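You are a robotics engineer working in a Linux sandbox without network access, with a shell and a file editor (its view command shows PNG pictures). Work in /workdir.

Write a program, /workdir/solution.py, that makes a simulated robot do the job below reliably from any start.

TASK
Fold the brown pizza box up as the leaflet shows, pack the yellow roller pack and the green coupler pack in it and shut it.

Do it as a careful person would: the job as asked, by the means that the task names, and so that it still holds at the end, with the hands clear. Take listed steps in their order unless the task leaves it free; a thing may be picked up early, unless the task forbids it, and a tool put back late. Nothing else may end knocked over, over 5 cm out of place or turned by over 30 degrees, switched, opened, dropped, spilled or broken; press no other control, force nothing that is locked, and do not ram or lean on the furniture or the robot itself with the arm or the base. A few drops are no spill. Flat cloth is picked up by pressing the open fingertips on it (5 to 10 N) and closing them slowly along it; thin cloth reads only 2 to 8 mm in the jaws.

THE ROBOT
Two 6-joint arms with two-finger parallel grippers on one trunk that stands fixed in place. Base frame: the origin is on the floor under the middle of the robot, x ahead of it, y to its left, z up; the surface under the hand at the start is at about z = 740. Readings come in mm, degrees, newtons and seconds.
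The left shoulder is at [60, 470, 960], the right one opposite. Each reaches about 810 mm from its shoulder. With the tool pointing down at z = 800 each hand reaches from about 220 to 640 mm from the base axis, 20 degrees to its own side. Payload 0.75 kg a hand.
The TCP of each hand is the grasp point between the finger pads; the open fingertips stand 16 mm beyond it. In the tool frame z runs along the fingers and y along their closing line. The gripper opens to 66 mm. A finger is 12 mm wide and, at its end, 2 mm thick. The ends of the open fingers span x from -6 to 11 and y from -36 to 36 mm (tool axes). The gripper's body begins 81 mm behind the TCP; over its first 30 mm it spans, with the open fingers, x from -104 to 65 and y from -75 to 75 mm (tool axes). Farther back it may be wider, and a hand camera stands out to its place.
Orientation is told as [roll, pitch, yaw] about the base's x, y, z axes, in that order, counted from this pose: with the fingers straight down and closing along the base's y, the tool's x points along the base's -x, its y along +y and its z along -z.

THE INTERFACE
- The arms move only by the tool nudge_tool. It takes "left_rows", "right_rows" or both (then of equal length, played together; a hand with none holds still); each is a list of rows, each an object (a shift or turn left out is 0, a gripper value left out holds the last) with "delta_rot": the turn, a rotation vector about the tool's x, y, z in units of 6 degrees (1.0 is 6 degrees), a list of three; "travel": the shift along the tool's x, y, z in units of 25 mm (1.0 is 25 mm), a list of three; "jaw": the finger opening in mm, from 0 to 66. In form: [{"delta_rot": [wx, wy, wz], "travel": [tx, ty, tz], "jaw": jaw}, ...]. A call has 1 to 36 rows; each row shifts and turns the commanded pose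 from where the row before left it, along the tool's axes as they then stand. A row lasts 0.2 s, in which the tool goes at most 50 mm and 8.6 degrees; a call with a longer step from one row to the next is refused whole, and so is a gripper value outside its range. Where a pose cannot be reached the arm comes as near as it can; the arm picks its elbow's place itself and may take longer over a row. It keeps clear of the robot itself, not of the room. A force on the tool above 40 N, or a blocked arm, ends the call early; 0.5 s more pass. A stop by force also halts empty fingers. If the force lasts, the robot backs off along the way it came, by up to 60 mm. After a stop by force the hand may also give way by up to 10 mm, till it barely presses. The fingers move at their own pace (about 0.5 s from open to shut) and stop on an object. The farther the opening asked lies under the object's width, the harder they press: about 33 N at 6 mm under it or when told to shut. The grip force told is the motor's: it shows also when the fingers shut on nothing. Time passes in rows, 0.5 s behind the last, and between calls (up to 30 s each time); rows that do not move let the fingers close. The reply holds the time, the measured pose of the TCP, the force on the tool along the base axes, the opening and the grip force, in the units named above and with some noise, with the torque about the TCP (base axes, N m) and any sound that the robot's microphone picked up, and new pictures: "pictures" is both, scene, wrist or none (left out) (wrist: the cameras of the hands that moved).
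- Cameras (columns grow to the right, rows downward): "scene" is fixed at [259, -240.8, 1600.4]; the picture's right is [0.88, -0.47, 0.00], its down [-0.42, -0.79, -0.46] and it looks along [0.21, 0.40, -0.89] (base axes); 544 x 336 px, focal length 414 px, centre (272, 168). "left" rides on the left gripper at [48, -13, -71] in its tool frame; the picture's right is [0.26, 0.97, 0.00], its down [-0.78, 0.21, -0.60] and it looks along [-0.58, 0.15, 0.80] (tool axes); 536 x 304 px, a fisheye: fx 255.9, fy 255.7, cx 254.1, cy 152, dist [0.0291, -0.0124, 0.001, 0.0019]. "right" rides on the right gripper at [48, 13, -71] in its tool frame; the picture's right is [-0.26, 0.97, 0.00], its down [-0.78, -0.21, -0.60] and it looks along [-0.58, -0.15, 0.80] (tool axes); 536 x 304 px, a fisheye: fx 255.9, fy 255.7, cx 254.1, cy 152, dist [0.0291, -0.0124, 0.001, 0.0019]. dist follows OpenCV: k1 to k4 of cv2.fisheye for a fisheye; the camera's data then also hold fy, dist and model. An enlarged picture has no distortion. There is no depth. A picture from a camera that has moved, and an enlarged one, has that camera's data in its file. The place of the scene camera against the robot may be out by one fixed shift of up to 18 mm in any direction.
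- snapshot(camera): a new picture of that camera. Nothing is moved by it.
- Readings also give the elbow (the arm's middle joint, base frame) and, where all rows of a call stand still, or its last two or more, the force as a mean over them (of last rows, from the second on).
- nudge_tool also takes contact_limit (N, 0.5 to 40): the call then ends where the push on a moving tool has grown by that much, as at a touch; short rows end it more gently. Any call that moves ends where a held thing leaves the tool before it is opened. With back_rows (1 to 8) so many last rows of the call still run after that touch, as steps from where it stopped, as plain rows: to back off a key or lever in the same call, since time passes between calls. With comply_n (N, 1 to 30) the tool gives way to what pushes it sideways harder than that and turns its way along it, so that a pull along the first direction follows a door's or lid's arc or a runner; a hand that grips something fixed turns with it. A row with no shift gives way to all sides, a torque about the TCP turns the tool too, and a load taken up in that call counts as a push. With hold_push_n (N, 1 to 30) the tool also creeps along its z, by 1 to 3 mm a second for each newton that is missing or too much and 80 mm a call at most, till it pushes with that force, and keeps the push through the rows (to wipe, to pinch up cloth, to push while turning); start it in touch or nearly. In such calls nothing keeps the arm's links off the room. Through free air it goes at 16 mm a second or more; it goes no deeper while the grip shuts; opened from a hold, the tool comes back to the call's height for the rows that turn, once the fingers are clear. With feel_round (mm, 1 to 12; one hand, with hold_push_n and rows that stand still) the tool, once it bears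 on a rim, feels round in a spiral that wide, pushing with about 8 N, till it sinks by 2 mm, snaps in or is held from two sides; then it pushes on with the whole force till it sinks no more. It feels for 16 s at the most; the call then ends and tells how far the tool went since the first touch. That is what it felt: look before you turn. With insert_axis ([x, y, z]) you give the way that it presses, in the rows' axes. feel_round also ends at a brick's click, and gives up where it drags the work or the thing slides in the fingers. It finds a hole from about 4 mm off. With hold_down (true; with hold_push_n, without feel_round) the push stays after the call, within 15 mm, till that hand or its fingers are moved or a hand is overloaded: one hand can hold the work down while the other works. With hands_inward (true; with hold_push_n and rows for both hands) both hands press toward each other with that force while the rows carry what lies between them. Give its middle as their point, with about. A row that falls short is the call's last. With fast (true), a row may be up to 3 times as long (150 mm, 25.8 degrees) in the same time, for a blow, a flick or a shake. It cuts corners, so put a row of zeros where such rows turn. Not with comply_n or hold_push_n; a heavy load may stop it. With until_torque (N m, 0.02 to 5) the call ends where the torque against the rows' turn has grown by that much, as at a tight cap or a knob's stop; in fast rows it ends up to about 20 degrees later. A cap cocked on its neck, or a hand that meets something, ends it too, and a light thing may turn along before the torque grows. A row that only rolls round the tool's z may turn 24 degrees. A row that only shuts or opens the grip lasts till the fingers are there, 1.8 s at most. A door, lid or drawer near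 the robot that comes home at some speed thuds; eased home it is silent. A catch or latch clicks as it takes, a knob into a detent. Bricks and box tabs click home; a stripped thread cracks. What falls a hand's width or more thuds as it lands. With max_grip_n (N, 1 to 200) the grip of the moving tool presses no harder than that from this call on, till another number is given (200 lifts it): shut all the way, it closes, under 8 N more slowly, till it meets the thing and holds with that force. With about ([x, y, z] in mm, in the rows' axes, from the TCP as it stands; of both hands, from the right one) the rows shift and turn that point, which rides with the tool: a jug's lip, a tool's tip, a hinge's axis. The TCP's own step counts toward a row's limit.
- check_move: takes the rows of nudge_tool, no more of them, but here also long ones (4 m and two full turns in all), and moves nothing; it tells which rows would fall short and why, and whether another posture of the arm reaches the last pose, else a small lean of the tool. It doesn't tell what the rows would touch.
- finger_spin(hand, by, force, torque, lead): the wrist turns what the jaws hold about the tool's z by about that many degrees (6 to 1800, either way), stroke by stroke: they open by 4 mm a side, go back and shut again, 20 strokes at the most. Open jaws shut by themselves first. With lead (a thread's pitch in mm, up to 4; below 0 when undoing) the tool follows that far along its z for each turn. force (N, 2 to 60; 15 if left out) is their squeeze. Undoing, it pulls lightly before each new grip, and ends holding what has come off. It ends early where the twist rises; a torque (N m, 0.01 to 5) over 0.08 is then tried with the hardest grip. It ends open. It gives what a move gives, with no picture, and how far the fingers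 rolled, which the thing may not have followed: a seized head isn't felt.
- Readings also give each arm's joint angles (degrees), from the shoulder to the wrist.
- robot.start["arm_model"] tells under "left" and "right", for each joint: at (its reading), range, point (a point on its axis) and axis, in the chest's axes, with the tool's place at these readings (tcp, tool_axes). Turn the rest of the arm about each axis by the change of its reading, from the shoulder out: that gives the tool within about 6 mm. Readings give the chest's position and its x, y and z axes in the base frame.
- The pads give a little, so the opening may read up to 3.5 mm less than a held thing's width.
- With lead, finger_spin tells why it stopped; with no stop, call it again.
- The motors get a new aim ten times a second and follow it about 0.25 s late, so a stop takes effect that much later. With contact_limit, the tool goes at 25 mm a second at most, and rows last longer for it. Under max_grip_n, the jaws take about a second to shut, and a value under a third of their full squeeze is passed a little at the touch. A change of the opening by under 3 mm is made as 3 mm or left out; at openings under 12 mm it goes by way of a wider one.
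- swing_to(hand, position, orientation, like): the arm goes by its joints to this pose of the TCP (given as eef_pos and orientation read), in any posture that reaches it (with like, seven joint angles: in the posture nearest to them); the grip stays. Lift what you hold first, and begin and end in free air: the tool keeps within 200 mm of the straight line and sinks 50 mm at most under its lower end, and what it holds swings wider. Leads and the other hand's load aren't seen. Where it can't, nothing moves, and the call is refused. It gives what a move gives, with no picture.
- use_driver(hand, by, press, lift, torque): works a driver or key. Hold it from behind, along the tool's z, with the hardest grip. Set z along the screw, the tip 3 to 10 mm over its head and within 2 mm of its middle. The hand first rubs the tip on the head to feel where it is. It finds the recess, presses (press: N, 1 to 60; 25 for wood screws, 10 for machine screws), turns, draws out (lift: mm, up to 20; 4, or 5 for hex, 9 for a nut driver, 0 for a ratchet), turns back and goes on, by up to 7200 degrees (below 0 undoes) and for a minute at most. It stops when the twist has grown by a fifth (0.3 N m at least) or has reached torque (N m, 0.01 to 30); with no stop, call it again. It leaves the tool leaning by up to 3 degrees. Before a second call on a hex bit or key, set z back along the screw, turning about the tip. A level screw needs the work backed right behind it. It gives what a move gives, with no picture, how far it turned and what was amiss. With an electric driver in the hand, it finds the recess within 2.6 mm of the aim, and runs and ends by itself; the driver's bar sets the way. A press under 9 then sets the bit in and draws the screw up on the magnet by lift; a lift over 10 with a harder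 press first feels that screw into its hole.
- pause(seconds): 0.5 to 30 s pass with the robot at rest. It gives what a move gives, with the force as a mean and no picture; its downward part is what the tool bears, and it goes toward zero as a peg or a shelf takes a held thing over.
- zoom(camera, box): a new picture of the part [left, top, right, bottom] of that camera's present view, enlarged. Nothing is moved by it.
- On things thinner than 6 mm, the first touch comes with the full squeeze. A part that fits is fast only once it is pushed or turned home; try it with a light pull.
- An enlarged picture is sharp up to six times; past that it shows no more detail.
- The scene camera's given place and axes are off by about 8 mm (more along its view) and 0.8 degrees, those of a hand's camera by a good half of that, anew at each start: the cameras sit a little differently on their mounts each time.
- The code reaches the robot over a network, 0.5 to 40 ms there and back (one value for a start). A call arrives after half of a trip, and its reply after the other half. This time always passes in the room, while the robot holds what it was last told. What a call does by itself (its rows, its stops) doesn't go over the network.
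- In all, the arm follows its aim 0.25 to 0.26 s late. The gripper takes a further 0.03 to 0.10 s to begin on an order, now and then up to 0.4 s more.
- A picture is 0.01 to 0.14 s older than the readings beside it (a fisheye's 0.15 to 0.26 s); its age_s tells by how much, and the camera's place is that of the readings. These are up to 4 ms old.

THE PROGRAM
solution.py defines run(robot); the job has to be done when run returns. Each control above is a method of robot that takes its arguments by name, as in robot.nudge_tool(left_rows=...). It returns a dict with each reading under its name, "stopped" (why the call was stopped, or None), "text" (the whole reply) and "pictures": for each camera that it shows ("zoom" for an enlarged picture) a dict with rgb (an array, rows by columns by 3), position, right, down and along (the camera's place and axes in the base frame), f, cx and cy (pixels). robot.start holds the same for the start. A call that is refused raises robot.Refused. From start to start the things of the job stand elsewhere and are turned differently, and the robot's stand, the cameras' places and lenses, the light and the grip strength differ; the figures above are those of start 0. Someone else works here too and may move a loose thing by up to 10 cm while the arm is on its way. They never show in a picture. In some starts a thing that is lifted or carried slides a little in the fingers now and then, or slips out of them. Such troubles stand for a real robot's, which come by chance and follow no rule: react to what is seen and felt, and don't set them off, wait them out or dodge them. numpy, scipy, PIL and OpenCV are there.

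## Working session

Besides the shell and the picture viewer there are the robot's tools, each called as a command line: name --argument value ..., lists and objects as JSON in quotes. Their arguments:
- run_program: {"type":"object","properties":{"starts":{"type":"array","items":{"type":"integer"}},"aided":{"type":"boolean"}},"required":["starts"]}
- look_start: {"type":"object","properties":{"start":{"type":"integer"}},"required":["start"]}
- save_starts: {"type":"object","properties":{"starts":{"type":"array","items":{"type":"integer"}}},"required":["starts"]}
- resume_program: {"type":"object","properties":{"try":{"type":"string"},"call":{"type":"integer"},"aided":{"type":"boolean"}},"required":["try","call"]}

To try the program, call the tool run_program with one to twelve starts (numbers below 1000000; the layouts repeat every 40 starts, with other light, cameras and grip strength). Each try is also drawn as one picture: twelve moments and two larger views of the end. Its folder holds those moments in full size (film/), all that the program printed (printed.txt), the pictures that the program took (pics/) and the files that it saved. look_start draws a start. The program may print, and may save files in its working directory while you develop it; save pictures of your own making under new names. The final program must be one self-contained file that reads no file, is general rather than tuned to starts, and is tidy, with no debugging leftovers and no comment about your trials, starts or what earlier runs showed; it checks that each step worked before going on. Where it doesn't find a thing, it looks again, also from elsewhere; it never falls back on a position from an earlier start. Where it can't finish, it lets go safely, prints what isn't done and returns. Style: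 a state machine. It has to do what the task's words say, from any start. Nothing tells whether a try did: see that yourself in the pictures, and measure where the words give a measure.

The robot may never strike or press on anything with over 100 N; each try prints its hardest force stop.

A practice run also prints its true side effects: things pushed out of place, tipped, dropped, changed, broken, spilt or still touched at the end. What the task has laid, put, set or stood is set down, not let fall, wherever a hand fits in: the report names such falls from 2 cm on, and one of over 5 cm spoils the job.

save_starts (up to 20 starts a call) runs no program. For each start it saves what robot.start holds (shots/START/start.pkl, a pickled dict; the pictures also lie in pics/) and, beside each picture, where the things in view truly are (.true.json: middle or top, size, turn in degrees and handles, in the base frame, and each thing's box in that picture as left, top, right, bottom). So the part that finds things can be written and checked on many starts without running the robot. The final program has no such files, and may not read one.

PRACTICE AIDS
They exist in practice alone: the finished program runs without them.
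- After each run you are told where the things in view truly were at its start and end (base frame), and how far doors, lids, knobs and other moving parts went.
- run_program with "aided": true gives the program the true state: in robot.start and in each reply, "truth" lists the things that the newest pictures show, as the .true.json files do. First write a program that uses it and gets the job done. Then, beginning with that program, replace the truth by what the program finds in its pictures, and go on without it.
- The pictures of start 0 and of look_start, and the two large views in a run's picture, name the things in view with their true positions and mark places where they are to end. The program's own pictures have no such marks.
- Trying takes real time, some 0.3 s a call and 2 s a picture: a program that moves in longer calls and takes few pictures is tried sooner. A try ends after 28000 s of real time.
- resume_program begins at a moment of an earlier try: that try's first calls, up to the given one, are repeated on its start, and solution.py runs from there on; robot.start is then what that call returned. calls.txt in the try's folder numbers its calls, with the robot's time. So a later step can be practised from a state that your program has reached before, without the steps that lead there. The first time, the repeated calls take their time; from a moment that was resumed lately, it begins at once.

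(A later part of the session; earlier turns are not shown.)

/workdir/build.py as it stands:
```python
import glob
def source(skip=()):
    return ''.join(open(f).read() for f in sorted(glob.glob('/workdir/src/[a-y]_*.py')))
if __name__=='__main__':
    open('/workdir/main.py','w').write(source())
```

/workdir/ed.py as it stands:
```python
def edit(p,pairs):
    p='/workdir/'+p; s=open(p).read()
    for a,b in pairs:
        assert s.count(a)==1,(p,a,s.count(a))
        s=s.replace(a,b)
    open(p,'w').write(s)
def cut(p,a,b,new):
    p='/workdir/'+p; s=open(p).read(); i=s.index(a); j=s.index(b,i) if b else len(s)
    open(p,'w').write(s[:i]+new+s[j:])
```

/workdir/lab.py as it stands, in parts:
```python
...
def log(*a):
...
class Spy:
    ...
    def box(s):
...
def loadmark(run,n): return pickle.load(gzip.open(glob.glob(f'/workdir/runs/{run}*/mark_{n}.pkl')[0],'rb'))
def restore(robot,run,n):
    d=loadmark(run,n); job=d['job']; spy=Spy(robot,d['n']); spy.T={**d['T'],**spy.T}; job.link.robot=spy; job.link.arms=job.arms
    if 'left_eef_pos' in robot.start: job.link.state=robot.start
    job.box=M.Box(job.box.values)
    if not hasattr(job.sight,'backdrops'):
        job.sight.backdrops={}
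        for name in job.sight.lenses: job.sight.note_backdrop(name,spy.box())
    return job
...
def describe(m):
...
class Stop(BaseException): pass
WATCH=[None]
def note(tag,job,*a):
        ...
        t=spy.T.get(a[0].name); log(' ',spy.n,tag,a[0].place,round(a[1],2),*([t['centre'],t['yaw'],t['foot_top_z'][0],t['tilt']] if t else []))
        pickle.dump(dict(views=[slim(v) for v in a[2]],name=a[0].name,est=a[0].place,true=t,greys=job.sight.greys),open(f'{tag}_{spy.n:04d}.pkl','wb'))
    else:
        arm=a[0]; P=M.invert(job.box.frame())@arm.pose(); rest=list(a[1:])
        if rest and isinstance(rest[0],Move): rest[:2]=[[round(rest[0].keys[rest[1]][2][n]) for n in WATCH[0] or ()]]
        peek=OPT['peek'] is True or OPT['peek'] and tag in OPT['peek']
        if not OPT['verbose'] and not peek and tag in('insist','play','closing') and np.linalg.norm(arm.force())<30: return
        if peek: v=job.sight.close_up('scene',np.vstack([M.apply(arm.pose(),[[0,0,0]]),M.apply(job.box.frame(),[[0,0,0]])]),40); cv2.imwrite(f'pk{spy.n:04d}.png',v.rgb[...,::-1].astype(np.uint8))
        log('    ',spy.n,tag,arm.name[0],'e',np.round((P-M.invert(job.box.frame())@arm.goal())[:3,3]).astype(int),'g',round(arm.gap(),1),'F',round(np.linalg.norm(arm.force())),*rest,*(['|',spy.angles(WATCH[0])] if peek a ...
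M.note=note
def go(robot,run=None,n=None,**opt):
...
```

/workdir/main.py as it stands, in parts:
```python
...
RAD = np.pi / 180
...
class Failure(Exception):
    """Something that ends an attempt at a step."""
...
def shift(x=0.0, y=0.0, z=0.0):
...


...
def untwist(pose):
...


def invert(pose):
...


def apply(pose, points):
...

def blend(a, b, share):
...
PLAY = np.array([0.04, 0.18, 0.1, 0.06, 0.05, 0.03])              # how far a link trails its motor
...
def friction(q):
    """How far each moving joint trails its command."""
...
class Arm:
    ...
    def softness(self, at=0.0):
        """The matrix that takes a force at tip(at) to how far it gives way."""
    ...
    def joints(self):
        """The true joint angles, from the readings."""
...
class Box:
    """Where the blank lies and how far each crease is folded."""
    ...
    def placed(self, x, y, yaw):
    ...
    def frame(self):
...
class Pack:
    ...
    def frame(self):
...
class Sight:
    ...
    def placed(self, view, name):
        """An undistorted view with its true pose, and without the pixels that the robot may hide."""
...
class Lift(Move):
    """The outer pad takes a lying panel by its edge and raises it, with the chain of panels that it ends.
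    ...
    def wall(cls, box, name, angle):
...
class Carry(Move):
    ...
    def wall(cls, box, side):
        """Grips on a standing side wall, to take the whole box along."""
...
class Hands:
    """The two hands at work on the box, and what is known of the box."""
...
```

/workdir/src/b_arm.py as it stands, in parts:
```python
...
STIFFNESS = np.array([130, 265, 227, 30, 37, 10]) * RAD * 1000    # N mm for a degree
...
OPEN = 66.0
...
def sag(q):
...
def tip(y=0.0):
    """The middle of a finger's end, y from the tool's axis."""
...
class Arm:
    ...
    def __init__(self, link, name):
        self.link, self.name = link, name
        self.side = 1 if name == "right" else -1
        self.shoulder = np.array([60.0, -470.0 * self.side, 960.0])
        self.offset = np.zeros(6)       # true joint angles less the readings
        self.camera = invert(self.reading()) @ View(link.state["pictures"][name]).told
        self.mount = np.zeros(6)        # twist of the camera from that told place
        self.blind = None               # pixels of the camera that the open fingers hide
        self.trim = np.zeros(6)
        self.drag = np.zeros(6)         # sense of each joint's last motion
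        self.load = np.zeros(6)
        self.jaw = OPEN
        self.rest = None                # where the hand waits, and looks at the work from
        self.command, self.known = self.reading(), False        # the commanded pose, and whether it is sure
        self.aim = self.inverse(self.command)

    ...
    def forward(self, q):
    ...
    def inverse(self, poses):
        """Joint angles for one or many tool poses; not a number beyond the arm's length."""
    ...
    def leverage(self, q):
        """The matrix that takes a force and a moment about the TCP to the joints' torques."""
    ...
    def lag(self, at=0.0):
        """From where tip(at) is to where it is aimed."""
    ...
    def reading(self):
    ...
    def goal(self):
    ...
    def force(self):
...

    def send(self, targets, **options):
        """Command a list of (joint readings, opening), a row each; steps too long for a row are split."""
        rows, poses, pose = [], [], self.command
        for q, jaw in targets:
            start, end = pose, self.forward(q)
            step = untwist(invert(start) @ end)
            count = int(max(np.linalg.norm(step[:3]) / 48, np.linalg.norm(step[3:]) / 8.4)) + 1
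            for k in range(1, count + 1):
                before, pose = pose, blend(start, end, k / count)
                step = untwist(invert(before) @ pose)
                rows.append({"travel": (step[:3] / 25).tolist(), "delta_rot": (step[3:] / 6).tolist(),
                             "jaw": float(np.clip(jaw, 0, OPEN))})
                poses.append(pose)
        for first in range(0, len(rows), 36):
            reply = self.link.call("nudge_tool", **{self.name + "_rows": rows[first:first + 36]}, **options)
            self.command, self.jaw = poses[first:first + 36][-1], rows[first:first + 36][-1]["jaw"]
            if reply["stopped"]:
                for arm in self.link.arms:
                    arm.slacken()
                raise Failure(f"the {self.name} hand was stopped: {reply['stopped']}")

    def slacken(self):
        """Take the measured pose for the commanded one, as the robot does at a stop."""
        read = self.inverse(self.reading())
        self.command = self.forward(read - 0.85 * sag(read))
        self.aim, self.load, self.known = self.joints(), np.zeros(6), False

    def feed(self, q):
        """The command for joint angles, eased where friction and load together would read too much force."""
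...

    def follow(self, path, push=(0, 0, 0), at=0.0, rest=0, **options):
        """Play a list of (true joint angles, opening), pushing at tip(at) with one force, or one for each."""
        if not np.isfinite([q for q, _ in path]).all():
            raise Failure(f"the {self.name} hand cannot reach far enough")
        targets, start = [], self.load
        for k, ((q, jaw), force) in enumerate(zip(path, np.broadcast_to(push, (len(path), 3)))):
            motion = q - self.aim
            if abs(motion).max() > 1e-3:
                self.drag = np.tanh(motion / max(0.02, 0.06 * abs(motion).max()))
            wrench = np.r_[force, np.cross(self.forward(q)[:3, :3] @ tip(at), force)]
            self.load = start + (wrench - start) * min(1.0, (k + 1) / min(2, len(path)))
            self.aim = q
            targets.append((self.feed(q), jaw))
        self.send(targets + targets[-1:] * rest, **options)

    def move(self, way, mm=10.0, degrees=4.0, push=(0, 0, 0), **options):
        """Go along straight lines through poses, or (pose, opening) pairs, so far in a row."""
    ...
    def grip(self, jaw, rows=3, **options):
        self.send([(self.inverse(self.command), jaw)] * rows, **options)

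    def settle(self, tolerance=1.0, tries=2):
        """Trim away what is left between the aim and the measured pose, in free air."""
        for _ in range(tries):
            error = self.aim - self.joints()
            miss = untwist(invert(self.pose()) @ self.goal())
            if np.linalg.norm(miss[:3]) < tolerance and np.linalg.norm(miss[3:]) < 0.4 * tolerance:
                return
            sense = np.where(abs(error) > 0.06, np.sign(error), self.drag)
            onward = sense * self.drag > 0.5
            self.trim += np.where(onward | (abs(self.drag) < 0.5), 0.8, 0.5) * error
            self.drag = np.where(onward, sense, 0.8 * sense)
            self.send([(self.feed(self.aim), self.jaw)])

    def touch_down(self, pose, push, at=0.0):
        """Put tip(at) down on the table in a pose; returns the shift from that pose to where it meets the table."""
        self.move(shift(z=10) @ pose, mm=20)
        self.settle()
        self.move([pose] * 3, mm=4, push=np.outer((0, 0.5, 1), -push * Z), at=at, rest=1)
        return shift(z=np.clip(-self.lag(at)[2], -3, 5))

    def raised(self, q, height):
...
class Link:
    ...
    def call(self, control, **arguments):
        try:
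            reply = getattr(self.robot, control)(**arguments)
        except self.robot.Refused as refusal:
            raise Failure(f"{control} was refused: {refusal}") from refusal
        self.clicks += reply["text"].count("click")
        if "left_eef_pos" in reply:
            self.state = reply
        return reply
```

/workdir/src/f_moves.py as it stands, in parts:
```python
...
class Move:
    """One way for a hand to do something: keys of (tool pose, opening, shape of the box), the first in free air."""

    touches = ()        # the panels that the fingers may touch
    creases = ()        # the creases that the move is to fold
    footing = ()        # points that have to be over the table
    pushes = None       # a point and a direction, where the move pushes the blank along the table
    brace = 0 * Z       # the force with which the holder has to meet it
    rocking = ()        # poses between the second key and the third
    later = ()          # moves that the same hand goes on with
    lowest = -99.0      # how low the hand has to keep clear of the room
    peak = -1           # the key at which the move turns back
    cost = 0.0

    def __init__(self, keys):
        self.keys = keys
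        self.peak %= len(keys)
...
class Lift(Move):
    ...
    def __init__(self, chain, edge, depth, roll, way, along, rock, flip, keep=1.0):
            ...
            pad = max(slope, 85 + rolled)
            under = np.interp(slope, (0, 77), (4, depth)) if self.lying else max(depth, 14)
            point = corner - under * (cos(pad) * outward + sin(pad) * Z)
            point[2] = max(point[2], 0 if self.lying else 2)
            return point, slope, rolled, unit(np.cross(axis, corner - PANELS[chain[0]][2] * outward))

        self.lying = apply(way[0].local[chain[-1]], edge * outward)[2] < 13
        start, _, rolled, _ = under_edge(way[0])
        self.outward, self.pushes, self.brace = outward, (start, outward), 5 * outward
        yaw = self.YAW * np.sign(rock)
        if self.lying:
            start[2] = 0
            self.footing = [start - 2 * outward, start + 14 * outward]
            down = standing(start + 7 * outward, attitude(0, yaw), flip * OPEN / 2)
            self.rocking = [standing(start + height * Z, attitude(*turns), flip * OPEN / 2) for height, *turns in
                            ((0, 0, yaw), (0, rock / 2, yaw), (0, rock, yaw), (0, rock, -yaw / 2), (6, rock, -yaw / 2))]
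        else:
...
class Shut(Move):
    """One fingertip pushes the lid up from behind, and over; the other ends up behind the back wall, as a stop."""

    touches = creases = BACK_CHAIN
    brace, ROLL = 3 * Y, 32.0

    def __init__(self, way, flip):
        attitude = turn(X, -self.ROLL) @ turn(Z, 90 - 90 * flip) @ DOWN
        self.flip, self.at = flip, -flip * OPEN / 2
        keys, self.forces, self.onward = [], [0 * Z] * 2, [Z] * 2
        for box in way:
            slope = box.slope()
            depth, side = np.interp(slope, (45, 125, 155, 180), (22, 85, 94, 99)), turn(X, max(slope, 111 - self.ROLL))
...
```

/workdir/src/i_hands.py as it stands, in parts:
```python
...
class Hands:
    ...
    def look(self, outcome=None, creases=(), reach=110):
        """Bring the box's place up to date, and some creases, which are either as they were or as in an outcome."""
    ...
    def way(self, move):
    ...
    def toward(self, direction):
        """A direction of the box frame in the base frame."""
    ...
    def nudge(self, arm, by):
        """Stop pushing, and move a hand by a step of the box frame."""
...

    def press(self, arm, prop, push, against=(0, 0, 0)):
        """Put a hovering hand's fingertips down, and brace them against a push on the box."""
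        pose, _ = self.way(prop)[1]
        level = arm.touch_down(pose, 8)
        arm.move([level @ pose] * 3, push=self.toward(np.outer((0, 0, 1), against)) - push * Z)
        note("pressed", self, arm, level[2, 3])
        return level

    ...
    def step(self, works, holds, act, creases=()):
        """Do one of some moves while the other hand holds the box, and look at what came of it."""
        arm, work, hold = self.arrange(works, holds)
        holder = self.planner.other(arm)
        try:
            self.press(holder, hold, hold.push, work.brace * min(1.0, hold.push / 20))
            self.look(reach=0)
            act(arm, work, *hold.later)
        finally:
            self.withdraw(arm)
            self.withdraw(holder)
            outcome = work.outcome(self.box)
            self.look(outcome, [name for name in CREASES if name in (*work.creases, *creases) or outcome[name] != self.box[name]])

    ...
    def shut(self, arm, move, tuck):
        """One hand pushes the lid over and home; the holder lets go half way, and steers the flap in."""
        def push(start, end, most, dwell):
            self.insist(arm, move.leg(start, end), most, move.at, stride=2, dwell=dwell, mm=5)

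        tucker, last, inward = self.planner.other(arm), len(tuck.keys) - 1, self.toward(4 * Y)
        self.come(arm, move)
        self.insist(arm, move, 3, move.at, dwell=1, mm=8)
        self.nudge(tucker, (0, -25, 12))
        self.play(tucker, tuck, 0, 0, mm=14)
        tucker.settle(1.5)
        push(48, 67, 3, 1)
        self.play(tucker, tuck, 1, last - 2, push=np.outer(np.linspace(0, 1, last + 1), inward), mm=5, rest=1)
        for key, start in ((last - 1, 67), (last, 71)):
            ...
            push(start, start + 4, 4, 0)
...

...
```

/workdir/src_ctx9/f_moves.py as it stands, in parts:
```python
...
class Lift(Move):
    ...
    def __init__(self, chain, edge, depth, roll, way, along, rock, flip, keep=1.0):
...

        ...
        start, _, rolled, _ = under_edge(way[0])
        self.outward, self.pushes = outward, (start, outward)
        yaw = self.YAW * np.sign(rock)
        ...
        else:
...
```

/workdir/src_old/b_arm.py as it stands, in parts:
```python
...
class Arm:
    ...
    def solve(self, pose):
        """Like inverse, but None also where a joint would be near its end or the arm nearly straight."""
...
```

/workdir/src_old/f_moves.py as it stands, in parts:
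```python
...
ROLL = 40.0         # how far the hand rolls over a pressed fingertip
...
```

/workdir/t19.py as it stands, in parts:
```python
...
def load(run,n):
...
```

```bash
cd /workdir; cp -r src src_ctx10; python3 - <<'E'
from ed import *
cut('src/b_arm.py',"    def send(","    def slacken(",'')
edit('src/b_arm.py',[
("""        self.rest = None                # where the hand waits, and looks at the work from
""","""        self.rest = None                # where the hand waits, and looks at the work from
        self.holder = None              # the arm that holds the work against this one's push
"""),
("""    def follow(self, path""","""    def meet(self, force, point):
        \"\"\"The command with which the fingertips, pressed on the work, meet the level part of a push at a point.\"\"\"
        lever, level = self.goal()[:3, :3] @ tip(), -0.85 * force * (1, 1, 0)
        couple = np.clip(np.cross(point - apply(self.goal(), tip()), level)[2], -500, 500)
        total = level + self.load[2] * Z
        self.load = np.r_[total, np.cross(lever, total) + couple * Z]
        return self.feed(self.aim)

    def follow(self, path"""),
("""            targets.append((self.feed(q), jaw))
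        self.send(targets + targets[-1:] * rest, **options)
""","""            targets.append({self: (self.feed(q), jaw)})
            if self.holder:
                targets[-1][self.holder] = self.holder.meet(self.load[:3], apply(self.goal(), tip(at))), OPEN
        self.link.send(targets + targets[-1:] * rest, **options)
"""),
("self.send([(self.inverse(self.command), jaw)] * rows, **options)","self.link.send([{self: (self.inverse(self.command), jaw)}] * rows, **options)"),
("self.send([(self.feed(self.aim), self.jaw)])","self.link.send([{self: (self.feed(self.aim), self.jaw)}])"),
("""            self.state = reply
        return reply
""","""            self.state = reply
        return reply

    def send(self, targets, **options):
        \"\"\"Command a list of targets, a row each unless it is too far: for some arms, joint readings and an opening.\"\"\"
        arms = list(targets[0])
        poses, jaws = [[arm.command for arm in arms]], [None]
        for target in targets:
            spans = [(start, arm.forward(target[arm][0])) for start, arm in zip(poses[-1], arms)]
            sizes = np.linalg.norm([untwist(invert(start) @ end).reshape(2, 3) for start, end in spans], axis=2)
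            count = int((sizes / (48, 8.4)).max()) + 1
            poses += [[blend(start, end, k / count) for start, end in spans] for k in range(1, count + 1)]
            jaws += [[float(np.clip(target[arm][1], 0, OPEN)) for arm in arms]] * count
        for first in range(1, len(poses), 36):
            rows = {arm.name + "_rows": [] for arm in arms}
            for k, (a, arm) in product(range(first, min(first + 36, len(poses))), enumerate(arms)):
                step = untwist(invert(poses[k - 1][a]) @ poses[k][a])
                rows[arm.name + "_rows"].append({"travel": (step[:3] / 25).tolist(),
                                                 "delta_rot": (step[3:] / 6).tolist(), "jaw": jaws[k][a]})
            reply = self.call("nudge_tool", **rows, **options)
            for arm, pose, jaw in zip(arms, poses[k], jaws[k]):
                arm.command, arm.jaw = pose, jaw
            if reply["stopped"]:
                for arm in self.arms:
                    arm.slacken()
                raise Failure(reply["stopped"])
"""),
])
edit('src/f_moves.py',[
("""    brace = 0 * Z       # the force with which the holder has to meet it
""",""),
("self.outward, self.pushes, self.brace = outward, (start, outward), 5 * outward","self.outward, self.pushes = outward, (start, outward)"),
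("    brace, ROLL = 3 * Y, 32.0","    ROLL = 32.0"),
])
edit('src/i_hands.py',[
('''    def press(self, arm, prop, push, against=(0, 0, 0)):
        """Put a hovering hand's fingertips down, and brace them against a push on the box."""''',
'''    def press(self, arm, prop, push):
        """Put a hovering hand's fingertips down and press; returns the shift to where they meet the card."""'''),
("arm.move([level @ pose] * 3, push=self.toward(np.outer((0, 0, 1), against)) - push * Z)","arm.move([level @ pose] * 2, push=-push * Z)"),
("""            self.press(holder, hold, hold.push, work.brace * min(1.0, hold.push / 20))
            self.look(reach=0)
            act(arm, work, *hold.later)
        finally:
""","""            self.press(holder, hold, hold.push)
            self.look(reach=0)
            arm.holder = holder
            act(arm, work, *hold.later)
        finally:
            arm.holder = None
"""),
("""        self.nudge(tucker, (0, -25, 12))
""","""        arm.holder = None
        self.nudge(tucker, (0, -25, 12))
"""),
])
edit('lab.py',[
("""    job.box=M.Box(job.box.values)
""","""    job.box=M.Box(job.box.values)
    for a in job.arms: a.holder=None
"""),
("""        log('    ',spy.n,tag,arm.name[0]""","""        if arm.holder:
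            h=arm.holder; D=h.pose()@M.invert(HELD[0]); rest+=['held',job.box.frame()[:3,:3].T@(apply(h.pose(),tip())-apply(HELD[0],tip())),round(np.arctan2(D[1,0],D[0,0])/RAD,1)]
            if peek and aided: tb=spy.box(); rest+=['true',job.box.frame()[:2,:2].T@(tb.place-HELD[1].place)[:2],round(tb.place[2]-HELD[1].place[2],1)]
        if tag=='pressed':
            HELD[:]=arm.pose(),spy.box() if aided else None; q=arm.inverse(arm.reading()); L=arm.leverage(q)
            rest+=['F',arm.force(),'K',-np.linalg.solve(L,(arm.inverse(arm.command)-q)*STIFFNESS)[:3],'sag',-np.linalg.solve(L,sag(q)*STIFFNESS)[:3]]
        log('    ',spy.n,tag,arm.name[0]"""),
("WATCH=[None]","WATCH=[None]; HELD=[None,None]"),
])
E
cat > solution.py <<'E'
import sys; sys.path.insert(0,'/workdir')
from lab import *
def run(robot): go(robot,'073_start1',123,verbose=True,override=False,peek=('down','rock','up','insist'),stop=lambda job,name: sum(job.tries.values())>1)
E
python3 -c "import lab"
```

```text
(no output)
```

resume_program --try "073_start1" --call 123 --aided true

```text
start 1: the program ran to its end; ended at 316 s after 72 calls; force stops 0; side effects: none; picture: runs/074_start1/film.png
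truly, at the start (base frame, mm): brown pizza box middle [364.0, 103.0, 741.0], turned 28.0 degrees; yellow roller pack middle [415.0, -206.0, 757.0], turned 90.0 degrees; brown pizza box inside top [363.0, 104.0, 743.0], turned 28.0 degrees; green coupler pack middle [305.0, -206.0, 757.0], turned 90.0 degrees; brown pizza box back wall middle [313.0, 198.0, 741.0], turned to -0.0 degrees (shut 90.0, open 0.0); brown pizza box right back ear middle [418.0, 253.0, 741.0], turned to 0.0 degrees (shut 90.0, open 0.0); brown pizza box right side middle [468.0, 158.0, 741.0], turned to -0.0 degrees (shut 90.0, open 0.0); brown pizza box lid middle [265.0, 289.0, 741.0], turned to -0.0 degrees (shut 90.0, open 0.0); brown pizza box right lid wing middle [358.0, 343.0, 741.0], turned to 0.0 degrees (shut 90.0, open 0.0); brown pizza box left back ear middle [209.0, 142.0, 741.0], turned to 0.0 degrees (shut 90.0, open 0.0); brown pizza box front wall middle [415.0, 7.0, 741.0], turned to -0.0 degrees (shut 90.0, open 0.0); brown pizza box left side middle [259.0, 47.0, 741.0], turned to 0.0 degrees (shut 90.0, open 0.0); brown pizza box right front ear middle [518.0, 63.0, 741.0], turned to -0.0 degrees (shut 90.0, open 0.0); brown pizza box wall top middle [429.0, -19.0, 741.0], turned to -0.0 degrees (shut 90.0, open 0.0); small plywood board middle [360.0, -206.0, 744.0], turned 90.0 degrees; brown pizza box left lid wing middle [168.0, 242.0, 741.0], turned to 0.0 degrees (shut 90.0, open 0.0)
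truly, at the end (base frame, mm): brown pizza box middle [417.0, 127.0, 742.0], turned 43.0 degrees; yellow roller pack middle [415.0, -206.0, 757.0], turned 90.0 degrees; brown pizza box inside top [416.0, 129.0, 743.0], turned 43.0 degrees; green coupler pack middle [305.0, -206.0, 757.0], turned 90.0 degrees; small plywood board middle [360.0, -206.0, 744.0], turned 90.0 degrees; cross coupler middle [545.0, -385.0, 753.0], turned -45.0 degrees; brown pizza box left front ear middle [420.0, -18.0, 767.0], turned to -1.2 degrees (shut 90.0, open 0.0); teal gear motor middle [545.0, -486.0, 758.0], turned -90.0 degrees; nylon spacer middle [640.0, -380.0, 758.0], turned -90.0 degrees; brown pizza box right lid wing middle [349.0, 357.0, 742.0], turned to 0.1 degrees (shut 90.0, open 0.0); brown pizza box lid flap middle [206.0, 353.0, 741.0], turned to 0.0 degrees (shut 90.0, open 0.0); nylon spacer middle [640.0, -410.0, 758.0], turned -90.0 degrees; brass thumb nut middle [640.0, -440.0, 754.0], turned -90.0 degrees; pin rack middle [640.0, -425.0, 747.0], turned -90.0 degrees; brown pizza box left side middle [347.0, 61.0, 768.0], turned to 78.7 degrees (shut 90.0, open 0.0); brown pizza box inner wall middle [532.0, 5.0, 742.0], turned to 0.0 degrees (shut 90.0, open 0.0)
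truly, parts that move: brown pizza box back wall turns from 90 (shut) to 0 (open) degrees: -0 at the start, -0.3 to 0.2 on the way, -0 at the end; brown pizza box right back ear turns from 90 (shut) to 0 (open) degrees: 0 at the start, -73.4 to 0 on the way, -37.5 at the end; brown pizza box right side turns from 90 (shut) to 0 (open) degrees: -0 at the start, -0 to 159.5 on the way, 89.1 at the end; brown pizza box lid turns from 90 (shut) to 0 (open) degrees: -0 at the start, -0 to -0 on the way, 0 at the end; brown pizza box right lid wing turns from 90 (shut) to 0 (open) degrees: 0 at the start, 0 to 0.1 on the way, 0.1 at the end; brown pizza box left back ear turns from 90 (shut) to 0 (open) degrees: 0 at the start, -2.7 to 0.3 on the way, -1.2 at the end; brown pizza box front wall turns from 90 (shut) to 0 (open) degrees: -0 at the start, -0 to 0.4 on the way, 0 at the end; brown pizza box left side turns from 90 (shut) to 0 (open) degrees: 0 at the start, 0 to 135.8 on the way, 78.7 at the end
```

```bash
cd /workdir; cut -c1-220 runs/074_start1/log.txt
```

```text
== 123 raise_wall NW t 210 0
plan 30.3 [402. 108.  36.] right Lift NW tip[-119  -26    5] z[  1   0 -10] y[10 -2  1] crowd 0.0 hold  tip[40 85  4] z[  0   0 -10] y[ 0 10  0]
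shift left Carry FW tip[ 92 -30  30] z[  0   0 -10] y[10  0  0] [356.8  99.7  31.6] -> [402. 108.  36.]
  126 look [356.6  99.8  31.7] err [ 0.2 -2.  -0.5] fit 353 
     127 play l e [-2  0  1] g 40.0 F 4 [0]
     129 gripped l e [ 0  0 -2] g 1.8 F 5
     131 shifted l e [ 0  0 -1] g 1.8 F 13
  139 look [402.9 106.6  36.1] err [-0.1 -2.4 -0.9] fit 575 
plan 17.8 [402.9 106.6  36.1] right Lift NW tip[-119  -26    5] z[  1   0 -10] y[10 -2  1] crowd 0.0 hold  tip[40 85  4] z[  0   0 -10] y[ 0 10  0]
  142 look [403.  106.4  36.1] err [ 0.4 -2.8 -0.4] fit 346 
     147 pressed l e [ 0 -1  0] g 65.9 F 12 1.3 F [ 7.9 -7.8  5.6] K [ 8.9 -7.5 -3. ] sag [-2.6  2.2 11.6]
  149 look [402.7 106.6  36.1] err [ 0.1 -2.8 -0.5] fit 318 
     153 down r e [1 2 3] g 65.9 F 16 2.9 held [-0.2  1.2 -0.2] -0.0 true [-0.6  0.9] 0.1 | NW=0
     156 rock r e [7 0 0] g 65.9 F 5 held [-0.9  5.4  0.2] -0.2 true [6.3 5.3] 1.9 | NW=6
     159 up r e [ 5 -6 -6] g 65.9 F 10 held [-1.3  5.8  0.2] -0.2 true [9.6 4.4] 3.9 | NW=9
     161 insist r e [ 5 -6 -4] g 58.7 F 14 [36] 0.0 held [1.1 6.9 0.4] -1.0 true [14.2  5.5] 4.9 | NW=28
     163 insist r e [ 3 -4  0] g 41.8 F 16 [60] 0.3 held [1.7 6.7 0.7] -1.1 true [20.2  6.3] 5.8 | NW=42
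     165 insist r e [0 2 1] g 31.0 F 19 [84] -0.2 held [1.9 6.5 0.7] -1.0 true [22.6  6.6] 6.6 | NW=62
     167 insist r e [-1  4  2] g 31.0 F 19 [108] -0.2 held [2.  6.4 0.6] -1.0 true [22.6  6.6] 6.6 | NW=80
     169 insist r e [-2  6  4] g 30.6 F 20 [132] 0.3 held [1.9 6.4 0.6] -0.9 true [22.6  6.6] 6.6 | NW=102
     171 insist r e [-1  6  5] g 30.2 F 18 [156] 1.9 held [1.8 6.3 0.6] -0.9 true [22.6  6.6] 6.6 | NW=131
     173 insist r e [0 6 5] g 30.2 F 16 [156] 4.2 held [1.8 6.1 0.6] -0.8 true [22.6  6.6] 6.6 | NW=133
     175 insist r e [0 6 4] g 30.6 F 21 [156] 6.0 held [1.9 6.  0.6] -0.8 true [22.5  6.4] 6.7 | NW=135
     177 insist r e [0 6 4] g 30.6 F 12 [156] 7.5 held [1.9 6.  0.5] -1.1 true [22.5  6.4] 6.7 | NW=135
     179 insist r e [0 6 4] g 30.6 F 9 [156] 8.9 held [2.  5.8 0.5] -1.1 true [22.4  6.2] 6.6 | NW=136
     181 insist r e [0 6 4] g 30.6 F 9 [156] 9.0 held [2.  5.8 0.5] -1.1 true [22.4  6.2] 6.6 | NW=136
     182 play r e [-1  0 -1] g 30.2 F 17 [84] held [0.9 6.  0.2] -0.2
  195 look [418.1 125.   42.6] err [ 0.6 -2.2 -0.4] fit 491 NW=78±0.7 NFE=-2±0.4 NBE=-1±0.4 | NW=79 NFE=-1 NBE=-1?
== 195 raise_wall NW t 314 129
stopped
END 195 FW=89? FFE=-37? FBE=-38? NW=79 t 314 129
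```

```bash
cd /workdir; python3 - <<'E'
from ed import *
edit('src/b_arm.py',[
("""        return shift(z=np.clip(-self.lag(at)[2], -3, 5))
""","""        level = shift(z=np.clip(-self.lag(at)[2], -3, 5))
        self.aim = self.inverse(level @ pose)
        return level

    def bear_down(self, push):
        \"\"\"Press on what the fingertips touch; the joints wind up the way of the load.\"\"\"
        self.drag = np.tanh(self.leverage(self.aim)[:, 2] * -push / STIFFNESS / 0.1)
        self.move([self.goal()] * 2, push=-push * Z)
"""),
])
edit('src/i_hands.py',[
("""        pose, _ = self.way(prop)[1]
        level = arm.touch_down(pose, 8)
        arm.move([level @ pose] * 2, push=-push * Z)
""","""        level = arm.touch_down(self.way(prop)[1][0], 8)
        arm.bear_down(push)
"""),
])
E
python3 -c "import lab"
```

```text
(no output)
```

resume_program --try "073_start1" --call 123 --aided true

```text
start 1: the program ran to its end; ended at 317 s after 72 calls; force stops 0; side effects: none; picture: runs/075_start1/film.png
truly, at the start (base frame, mm): brown pizza box middle [364.0, 103.0, 741.0], turned 28.0 degrees; yellow roller pack middle [415.0, -206.0, 757.0], turned 90.0 degrees; brown pizza box inside top [363.0, 104.0, 743.0], turned 28.0 degrees; green coupler pack middle [305.0, -206.0, 757.0], turned 90.0 degrees; brown pizza box back wall middle [313.0, 198.0, 741.0], turned to -0.0 degrees (shut 90.0, open 0.0); brown pizza box right back ear middle [418.0, 253.0, 741.0], turned to 0.0 degrees (shut 90.0, open 0.0); brown pizza box right side middle [468.0, 158.0, 741.0], turned to -0.0 degrees (shut 90.0, open 0.0); brown pizza box lid middle [265.0, 289.0, 741.0], turned to -0.0 degrees (shut 90.0, open 0.0); brown pizza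 box right lid wing middle [358.0, 343.0, 741.0], turned to 0.0 degrees (shut 90.0, open 0.0); brown pizza box left back ear middle [209.0, 142.0, 741.0], turned to 0.0 degrees (shut 90.0, open 0.0); brown pizza box front wall middle [415.0, 7.0, 741.0], turned to -0.0 degrees (shut 90.0, open 0.0); brown pizza box left side middle [259.0, 47.0, 741.0], turned to 0.0 degrees (shut 90.0, open 0.0); brown pizza box right front ear middle [518.0, 63.0, 741.0], turned to -0.0 degrees (shut 90.0, open 0.0); brown pizza box wall top middle [429.0, -19.0, 741.0], turned to -0.0 degrees (shut 90.0, open 0.0); small plywood board middle [360.0, -206.0, 744.0], turned 90.0 degrees; brown pizza box left lid wing middle [168.0, 242.0, 741.0], turned to 0.0 degrees (shut 90.0, open 0.0)
truly, at the end (base frame, mm): brown pizza box middle [418.0, 123.0, 741.0], turned 41.0 degrees; yellow roller pack middle [415.0, -206.0, 757.0], turned 90.0 degrees; brown pizza box inside top [417.0, 124.0, 743.0], turned 41.0 degrees; green coupler pack middle [305.0, -206.0, 757.0], turned 90.0 degrees; small plywood board middle [360.0, -206.0, 744.0], turned 90.0 degrees; cross coupler middle [545.0, -385.0, 753.0], turned -45.0 degrees; brown pizza box left front ear middle [415.0, -22.0, 767.0], turned to -1.3 degrees (shut 90.0, open 0.0); teal gear motor middle [545.0, -486.0, 758.0], turned -90.0 degrees; nylon spacer middle [640.0, -380.0, 758.0], turned -90.0 degrees; brown pizza box lid flap middle [215.0, 357.0, 742.0], turned to 0.0 degrees (shut 90.0, open 0.0); brown pizza box right lid wing middle [358.0, 355.0, 742.0], turned to 0.0 degrees (shut 90.0, open 0.0); nylon spacer middle [640.0, -410.0, 758.0], turned -90.0 degrees; brass thumb nut middle [640.0, -440.0, 754.0],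 turned -90.0 degrees; pin rack middle [640.0, -425.0, 747.0], turned -90.0 degrees; brown pizza box left side middle [345.0, 59.0, 768.0], turned to 78.3 degrees (shut 90.0, open 0.0); brown pizza box inner wall middle [528.0, -4.0, 742.0], turned to -0.0 degrees (shut 90.0, open 0.0)
truly, parts that move: brown pizza box back wall turns from 90 (shut) to 0 (open) degrees: -0 at the start, -0.2 to 0.3 on the way, 0 at the end; brown pizza box right back ear turns from 90 (shut) to 0 (open) degrees: 0 at the start, -37.6 to 0 on the way, -37.5 at the end; brown pizza box right side turns from 90 (shut) to 0 (open) degrees: -0 at the start, -0 to 91.5 on the way, 89.1 at the end; brown pizza box lid turns from 90 (shut) to 0 (open) degrees: -0 at the start, -0 to -0 on the way, -0 at the end; brown pizza box right lid wing turns from 90 (shut) to 0 (open) degrees: 0 at the start, 0 to 0 on the way, 0 at the end; brown pizza box left back ear turns from 90 (shut) to 0 (open) degrees: 0 at the start, -2.1 to 0.4 on the way, -1.3 at the end; brown pizza box front wall turns from 90 (shut) to 0 (open) degrees: -0 at the start, -0 to 0.2 on the way, 0 at the end; brown pizza box left side turns from 90 (shut) to 0 (open) degrees: 0 at the start, 0 to 135.5 on the way, 78.3 at the end
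```

```bash
cd /workdir; cut -c1-220 runs/075_start1/log.txt | tail -22
```

```text
  142 look [403.  106.   35.9] err [ 0.4 -2.6 -0.7] fit 343 
     147 pressed l e [-1 -1  0] g 65.5 F 23 1.3 F [ 0.2 -0.9 22.5] K [ 1.3 -1.  15.5] sag [-2.6  2.2 11.6]
  149 look [404.1 105.1  35.8] err [ 0.3 -2.5 -0.6] fit 319 
     153 down r e [-1  1  0] g 65.9 F 20 2.8 held [ 0.2  0.3 -0.1] 0.1 true [0. 0.] 0.0 | NW=0
     156 rock r e [4 1 0] g 66.2 F 10 held [3.2 2.3 0.1] 0.6 true [3.8 1.5] 0.6 | NW=6
     159 up r e [ 0 -1 -9] g 65.9 F 11 held [3.5 2.8 0.1] 0.6 true [3.9 1.6] 0.7 | NW=6
     161 insist r e [ -6  -1 -19] g 59.8 F 23 [36] 0.0 held [4.9 3.3 0.1] 0.5 true [6.5 2.2] 1.3 | NW=12
     163 insist r e [-10  -2 -26] g 43.9 F 20 [60] 5.0 held [10.2  5.4  0.3] 0.9 true [14.9  3.8] 2.7 | NW=20
     165 insist r e [11 -2  6] g 30.2 F 16 [84] 9.0 held [12.6  7.3  0.4] 2.5 true [23.1  6. ] 4.4 | NW=74
     167 insist r e [6 0 5] g 30.2 F 18 [108] 5.5 held [12.4  7.5  0.3] 2.4 true [23.1  6. ] 4.4 | NW=87
     169 insist r e [2 1 3] g 30.2 F 21 [132] 3.4 held [12.9  7.3  0.3] 1.5 true [23.1  6. ] 4.4 | NW=104
     171 insist r e [0 2 4] g 29.9 F 20 [156] 3.4 held [13.2  7.2  0.1] 1.1 true [23.1  6. ] 4.4 | NW=131
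     173 insist r e [1 2 4] g 29.9 F 17 [156] 4.7 held [13.1  7.1  0.1] 1.1 true [23.1  6. ] 4.4 | NW=132
     175 insist r e [1 2 3] g 29.9 F 18 [156] 5.8 held [13.   7.1  0.2] 1.1 true [23.1  5.8] 4.6 | NW=134
     177 insist r e [1 2 3] g 29.9 F 19 [156] 6.8 held [12.9  7.3  0.2] 1.1 true [23.1  5.8] 4.6 | NW=134
     179 insist r e [1 2 3] g 29.9 F 19 [156] 7.5 held [12.9  7.2  0.2] 1.0 true [23.1  5.8] 4.6 | NW=135
     181 insist r e [2 2 3] g 29.9 F 8 [156] 8.3 held [12.9  7.2  0.2] 0.9 true [23.   5.9] 4.7 | NW=136
     182 play r e [ 0 -1 -1] g 29.5 F 17 [84] held [12.3  6.9  0.4] 1.5
  195 look [418.8 120.6  40.5] err [ 0.8 -2.5 -0.5] fit 499 NW=78±0.7 NFE=-2±0.5 NBE=-1±0.4 | NW=78 NFE=-1 NBE=-1?
== 195 raise_wall NW t 315 141
stopped
END 195 FW=89? FFE=-37? FBE=-38? NW=78 t 315 142
```

```bash
cd /workdir; ls runs/075_start1/pk*; python3 mont.py view/m.png 2 1.3 runs/075_start1/pk016[0135].png runs/075_start1/pk0159.png
```

```text
runs/075_start1/pk0153.png
runs/075_start1/pk0156.png
runs/075_start1/pk0159.png
runs/075_start1/pk0161.png
runs/075_start1/pk0163.png
runs/075_start1/pk0165.png
runs/075_start1/pk0167.png
runs/075_start1/pk0169.png
runs/075_start1/pk0171.png
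runs/075_start1/pk0173.png
runs/075_start1/pk0175.png
runs/075_start1/pk0177.png
runs/075_start1/pk0179.png
runs/075_start1/pk0181.png
```

View /workdir/view/m.png

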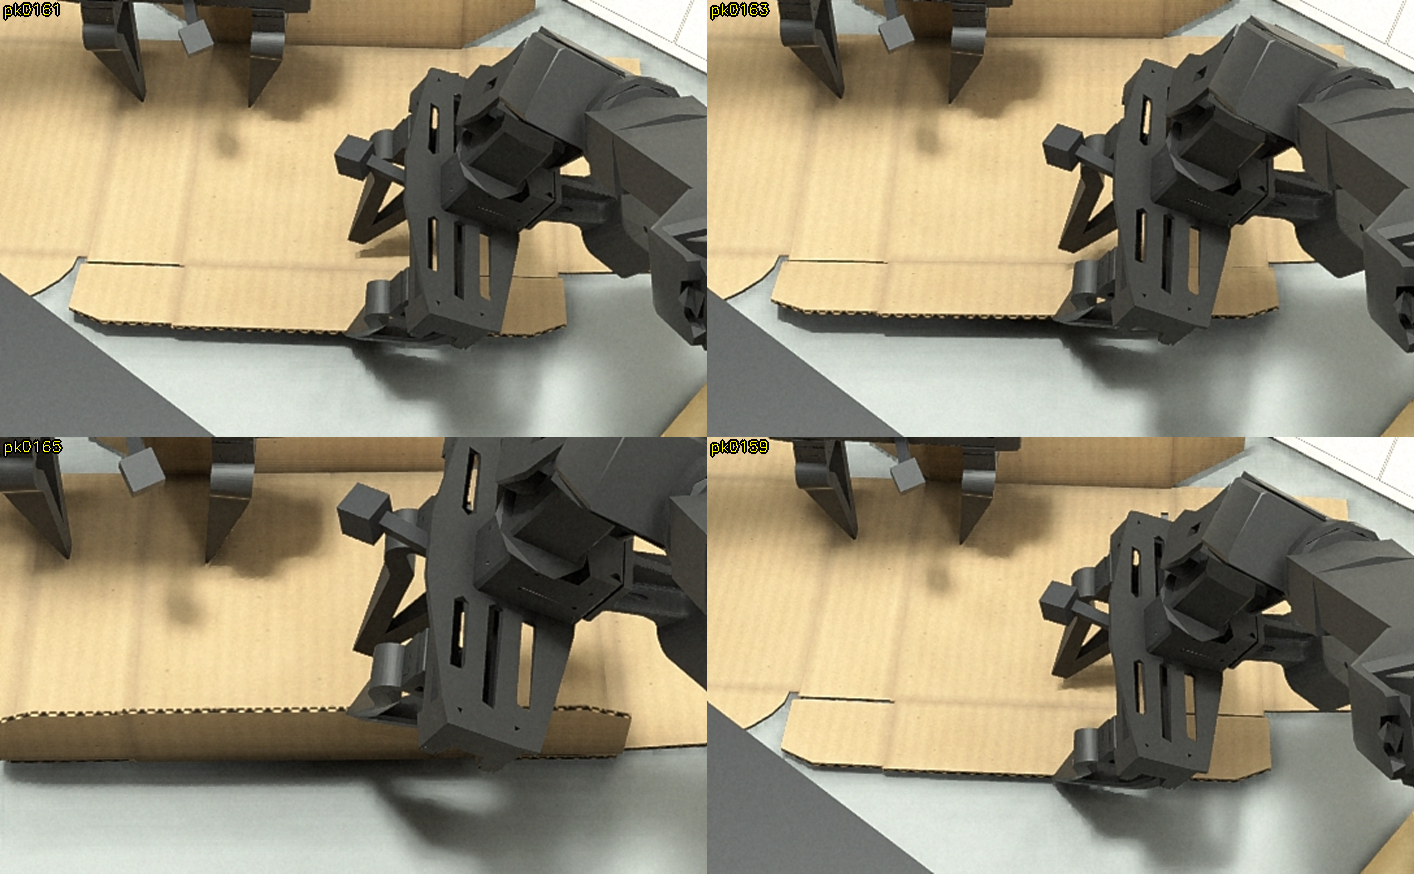

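```bash
cd /workdir; cat > t25.py <<'E'
from lab import *
job=loadmark('075',123)['job']; arm=job.arms[1]
box=job.box.placed(404,105,36); R=box.frame()[:3,:3]
ms=Lift.wall(box,'near wall',156)
for m in ms:
    if describe(m).startswith('Lift NW tip[-119  -26') and 'y[10 -2' in describe(m): break
print(describe(m),m.flip)
for k in (2,3,5,9):
    pose,gap,b=m.keys[k]; q=arm.inverse(box.frame()@pose); arm.aim=q
    C=R.T@arm.softness(m.flip*33)@R; K=np.linalg.inv(C)
    q2=arm.inverse(box.frame()@m.keys[k+1][0]); dq=q2-q; drag=np.tanh(dq/max(.02,.06*abs(dq).max()))
    print(k,b['near wall'],'q',q,'dq',dq,'force',m.forces[k]); print(np.round(C,2).tolist(),np.round(K,2).tolist())
    L=arm.leverage(q); fr=(friction(q)+PLAY)*drag*STIFFNESS
    print('friction felt',R.T@np.linalg.solve(L,fr)[:3],'K*lag',K@[6,1,19],K@[10,2,26])
E
python3 t25.py
```

```text
Lift NW tip[-119  -26    5] z[  1   0 -10] y[10 -2  1] -1
2 18.0 q [51.8 48.1 76.7 36.2 47.8 76. ] dq [-0.  -0.5 -0.  -0.3  0.   1.2] force [8.7 0.  1.5]
[[2.41, -0.68, 0.7], [-0.68, 2.73, 0.74], [0.7, 0.74, 1.62]] [[0.59, 0.24, -0.37], [0.24, 0.52, -0.34], [-0.37, -0.34, 0.93]]
friction felt [-8.4 -2.7  9.9] K*lag [-3.2 -4.5 15.2] [-3.1 -5.4 19.9]
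3 24.0 q [51.8 47.6 76.7 35.9 47.8 77.2] dq [-0.  -0.6  0.3 -0.2 -0.2  1. ] force [7.  0.  1.4]
[[2.4, -0.69, 0.7], [-0.69, 2.74, 0.73], [0.7, 0.73, 1.63]] [[0.59, 0.25, -0.37], [0.25, 0.52, -0.34], [-0.37, -0.34, 0.93]]
friction felt [-24.7  -6.8   9.9] K*lag [-3.2 -4.5 15. ] [-3.1 -5.3 19.7]
5 36.0 q [51.8 46.4 77.2 35.4 47.5 79.2] dq [-0.  -0.4  0.  -0.3 -0.   1. ] force [5.1 0.  1.4]
[[2.39, -0.7, 0.71], [-0.7, 2.74, 0.73], [0.71, 0.73, 1.65]] [[0.6, 0.25, -0.37], [0.25, 0.52, -0.34], [-0.37, -0.34, 0.92]]
friction felt [-16.6  -4.7   9.6] K*lag [-3.2 -4.4 14.9] [-3.2 -5.3 19.5]
9 60.0 q [51.6 45.8 75.8 34.2 48.2 82.7] dq [-0.1  0.3 -1.  -0.3  0.6  0.4] force [4.2 0.  1. ]
[[2.35, -0.72, 0.73], [-0.72, 2.81, 0.73], [0.73, 0.73, 1.7]] [[0.62, 0.26, -0.38], [0.26, 0.51, -0.33], [-0.38, -0.33, 0.89]]
friction felt [26.1  6.5 -8.5] K*lag [-3.2 -4.2 14.3] [-3.1 -4.9 18.7]
```

```bash
cd /workdir; python3 - <<'E'
from ed import *
edit('lab.py',[
("""        if tag=='pressed':""","""        if OPT.get('joints'):
            q=arm.inverse(arm.reading()); r2=lambda v: str(np.round(v,2).tolist())
            rest+=['\\n          F',arm.force()@job.box.frame()[:3,:3],'cmd-read+sag',r2(arm.inverse(arm.command)-q+sag(q)),'fric',r2(friction(q)),'drag',arm.drag,'aim-j',r2(arm.aim-arm.joints()),'trim',r2(arm.trim),'load',arm.load[:3]@job.box.frame()[:3,:3]]
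            OPT['joints']-=1
            if not OPT['joints']: log('    ',spy.n,tag,*rest); os._exit(0) if 0 else None
        if tag=='pressed':"""),
])
E
cat > solution.py <<'E'
import sys; sys.path.insert(0,'/workdir')
from lab import *
import lab
def run(robot):
    old=lab.M.note
    def note(tag,job,*a):
        old(tag,job,*a)
        if tag=='insist' and a[2]>10: lab.log('cut'); raise SystemExit
    lab.M.note=note; lab.M.Hands.withdraw_=lab.M.Hands.withdraw
    def w(s,arm):
        if sys.exc_info()[0] is SystemExit: raise Stop
        s.withdraw_(arm)
    lab.M.Hands.withdraw=w
    go(robot,'073_start1',123,verbose=True,override=False,joints=99,peek=('up','insist'),stop=lambda job,name: sum(job.tries.values())>1)
E
python3 -c "import lab"
```

```text
(no output)
```

resume_program --try "073_start1" --call 123 --aided true

```text
start 1: the program ran to its end; ended at 285 s after 44 calls; force stops 0; side effects: spares box is still touched; spares box left side is still touched; picture: runs/076_start1/film.png
truly, at the start (base frame, mm): brown pizza box middle [364.0, 103.0, 741.0], turned 28.0 degrees; yellow roller pack middle [415.0, -206.0, 757.0], turned 90.0 degrees; brown pizza box inside top [363.0, 104.0, 743.0], turned 28.0 degrees; green coupler pack middle [305.0, -206.0, 757.0], turned 90.0 degrees; brown pizza box back wall middle [313.0, 198.0, 741.0], turned to -0.0 degrees (shut 90.0, open 0.0); brown pizza box right back ear middle [418.0, 253.0, 741.0], turned to 0.0 degrees (shut 90.0, open 0.0); brown pizza box right side middle [468.0, 158.0, 741.0], turned to -0.0 degrees (shut 90.0, open 0.0); brown pizza box lid middle [265.0, 289.0, 741.0], turned to -0.0 degrees (shut 90.0, open 0.0); brown pizza box right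 lid wing middle [358.0, 343.0, 741.0], turned to 0.0 degrees (shut 90.0, open 0.0); brown pizza box left back ear middle [209.0, 142.0, 741.0], turned to 0.0 degrees (shut 90.0, open 0.0); brown pizza box front wall middle [415.0, 7.0, 741.0], turned to -0.0 degrees (shut 90.0, open 0.0); brown pizza box left side middle [259.0, 47.0, 741.0], turned to 0.0 degrees (shut 90.0, open 0.0); brown pizza box right front ear middle [518.0, 63.0, 741.0], turned to -0.0 degrees (shut 90.0, open 0.0); brown pizza box wall top middle [429.0, -19.0, 741.0], turned to -0.0 degrees (shut 90.0, open 0.0); small plywood board middle [360.0, -206.0, 744.0], turned 90.0 degrees; brown pizza box left lid wing middle [168.0, 242.0, 741.0], turned to 0.0 degrees (shut 90.0, open 0.0)
truly, at the end (base frame, mm): brown pizza box middle [418.0, 130.0, 741.0], turned 41.0 degrees; yellow roller pack middle [415.0, -206.0, 757.0], turned 90.0 degrees; brown pizza box inside top [417.0, 131.0, 743.0], turned 41.0 degrees; green coupler pack middle [305.0, -206.0, 757.0], turned 90.0 degrees; brown pizza box left side middle [343.0, 65.0, 767.0], turned to 73.9 degrees (shut 90.0, open 0.0); brown pizza box back wall middle [347.0, 212.0, 742.0], turned to 0.0 degrees (shut 90.0, open 0.0); brown pizza box right back ear middle [435.0, 278.0, 768.0], turned to -37.5 degrees (shut 90.0, open 0.0); brown pizza box left front ear middle [413.0, -16.0, 767.0], turned to 0.2 degrees (shut 90.0, open 0.0); brown pizza box right side middle [488.0, 190.0, 768.0], turned to 89.0 degrees (shut 90.0, open 0.0); brown pizza box lid middle [280.0, 290.0, 742.0], turned to -0.0 degrees (shut 90.0, open 0.0); brown pizza box front wall middle [489.0, 48.0, 742.0], turned to 0.1 degrees (shut 90.0, open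 0.0); brown pizza box left back ear middle [273.0, 147.0, 767.0], turned to 0.0 degrees (shut 90.0, open 0.0); brown pizza box right lid wing middle [359.0, 362.0, 742.0], turned to 0.0 degrees (shut 90.0, open 0.0); brown pizza box wall top middle [508.0, 25.0, 742.0], turned to 0.0 degrees (shut 90.0, open 0.0); brown pizza box inner wall middle [527.0, 3.0, 742.0], turned to 0.0 degrees (shut 90.0, open 0.0); brown pizza box left lid wing middle [197.0, 222.0, 742.0], turned to 0.0 degrees (shut 90.0, open 0.0)
truly, parts that move: brown pizza box back wall turns from 90 (shut) to 0 (open) degrees: -0 at the start, -0 to -0 on the way, 0 at the end; brown pizza box right back ear turns from 90 (shut) to 0 (open) degrees: 0 at the start, -37.6 to 0 on the way, -37.5 at the end; brown pizza box right side turns from 90 (shut) to 0 (open) degrees: -0 at the start, -0 to 91.5 on the way, 89 at the end; brown pizza box lid turns from 90 (shut) to 0 (open) degrees: -0 at the start, -0 to 0.1 on the way, -0 at the end; brown pizza box right lid wing turns from 90 (shut) to 0 (open) degrees: 0 at the start, 0 to 0 on the way, 0 at the end; brown pizza box left back ear turns from 90 (shut) to 0 (open) degrees: 0 at the start, 0 to 0 on the way, 0 at the end; brown pizza box front wall turns from 90 (shut) to 0 (open) degrees: -0 at the start, -0 to 0.2 on the way, 0.1 at the end; brown pizza box left side turns from 90 (shut) to 0 (open) degrees: 0 at the start, 0 to 73.9 on the way, 73.9 at the end
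```

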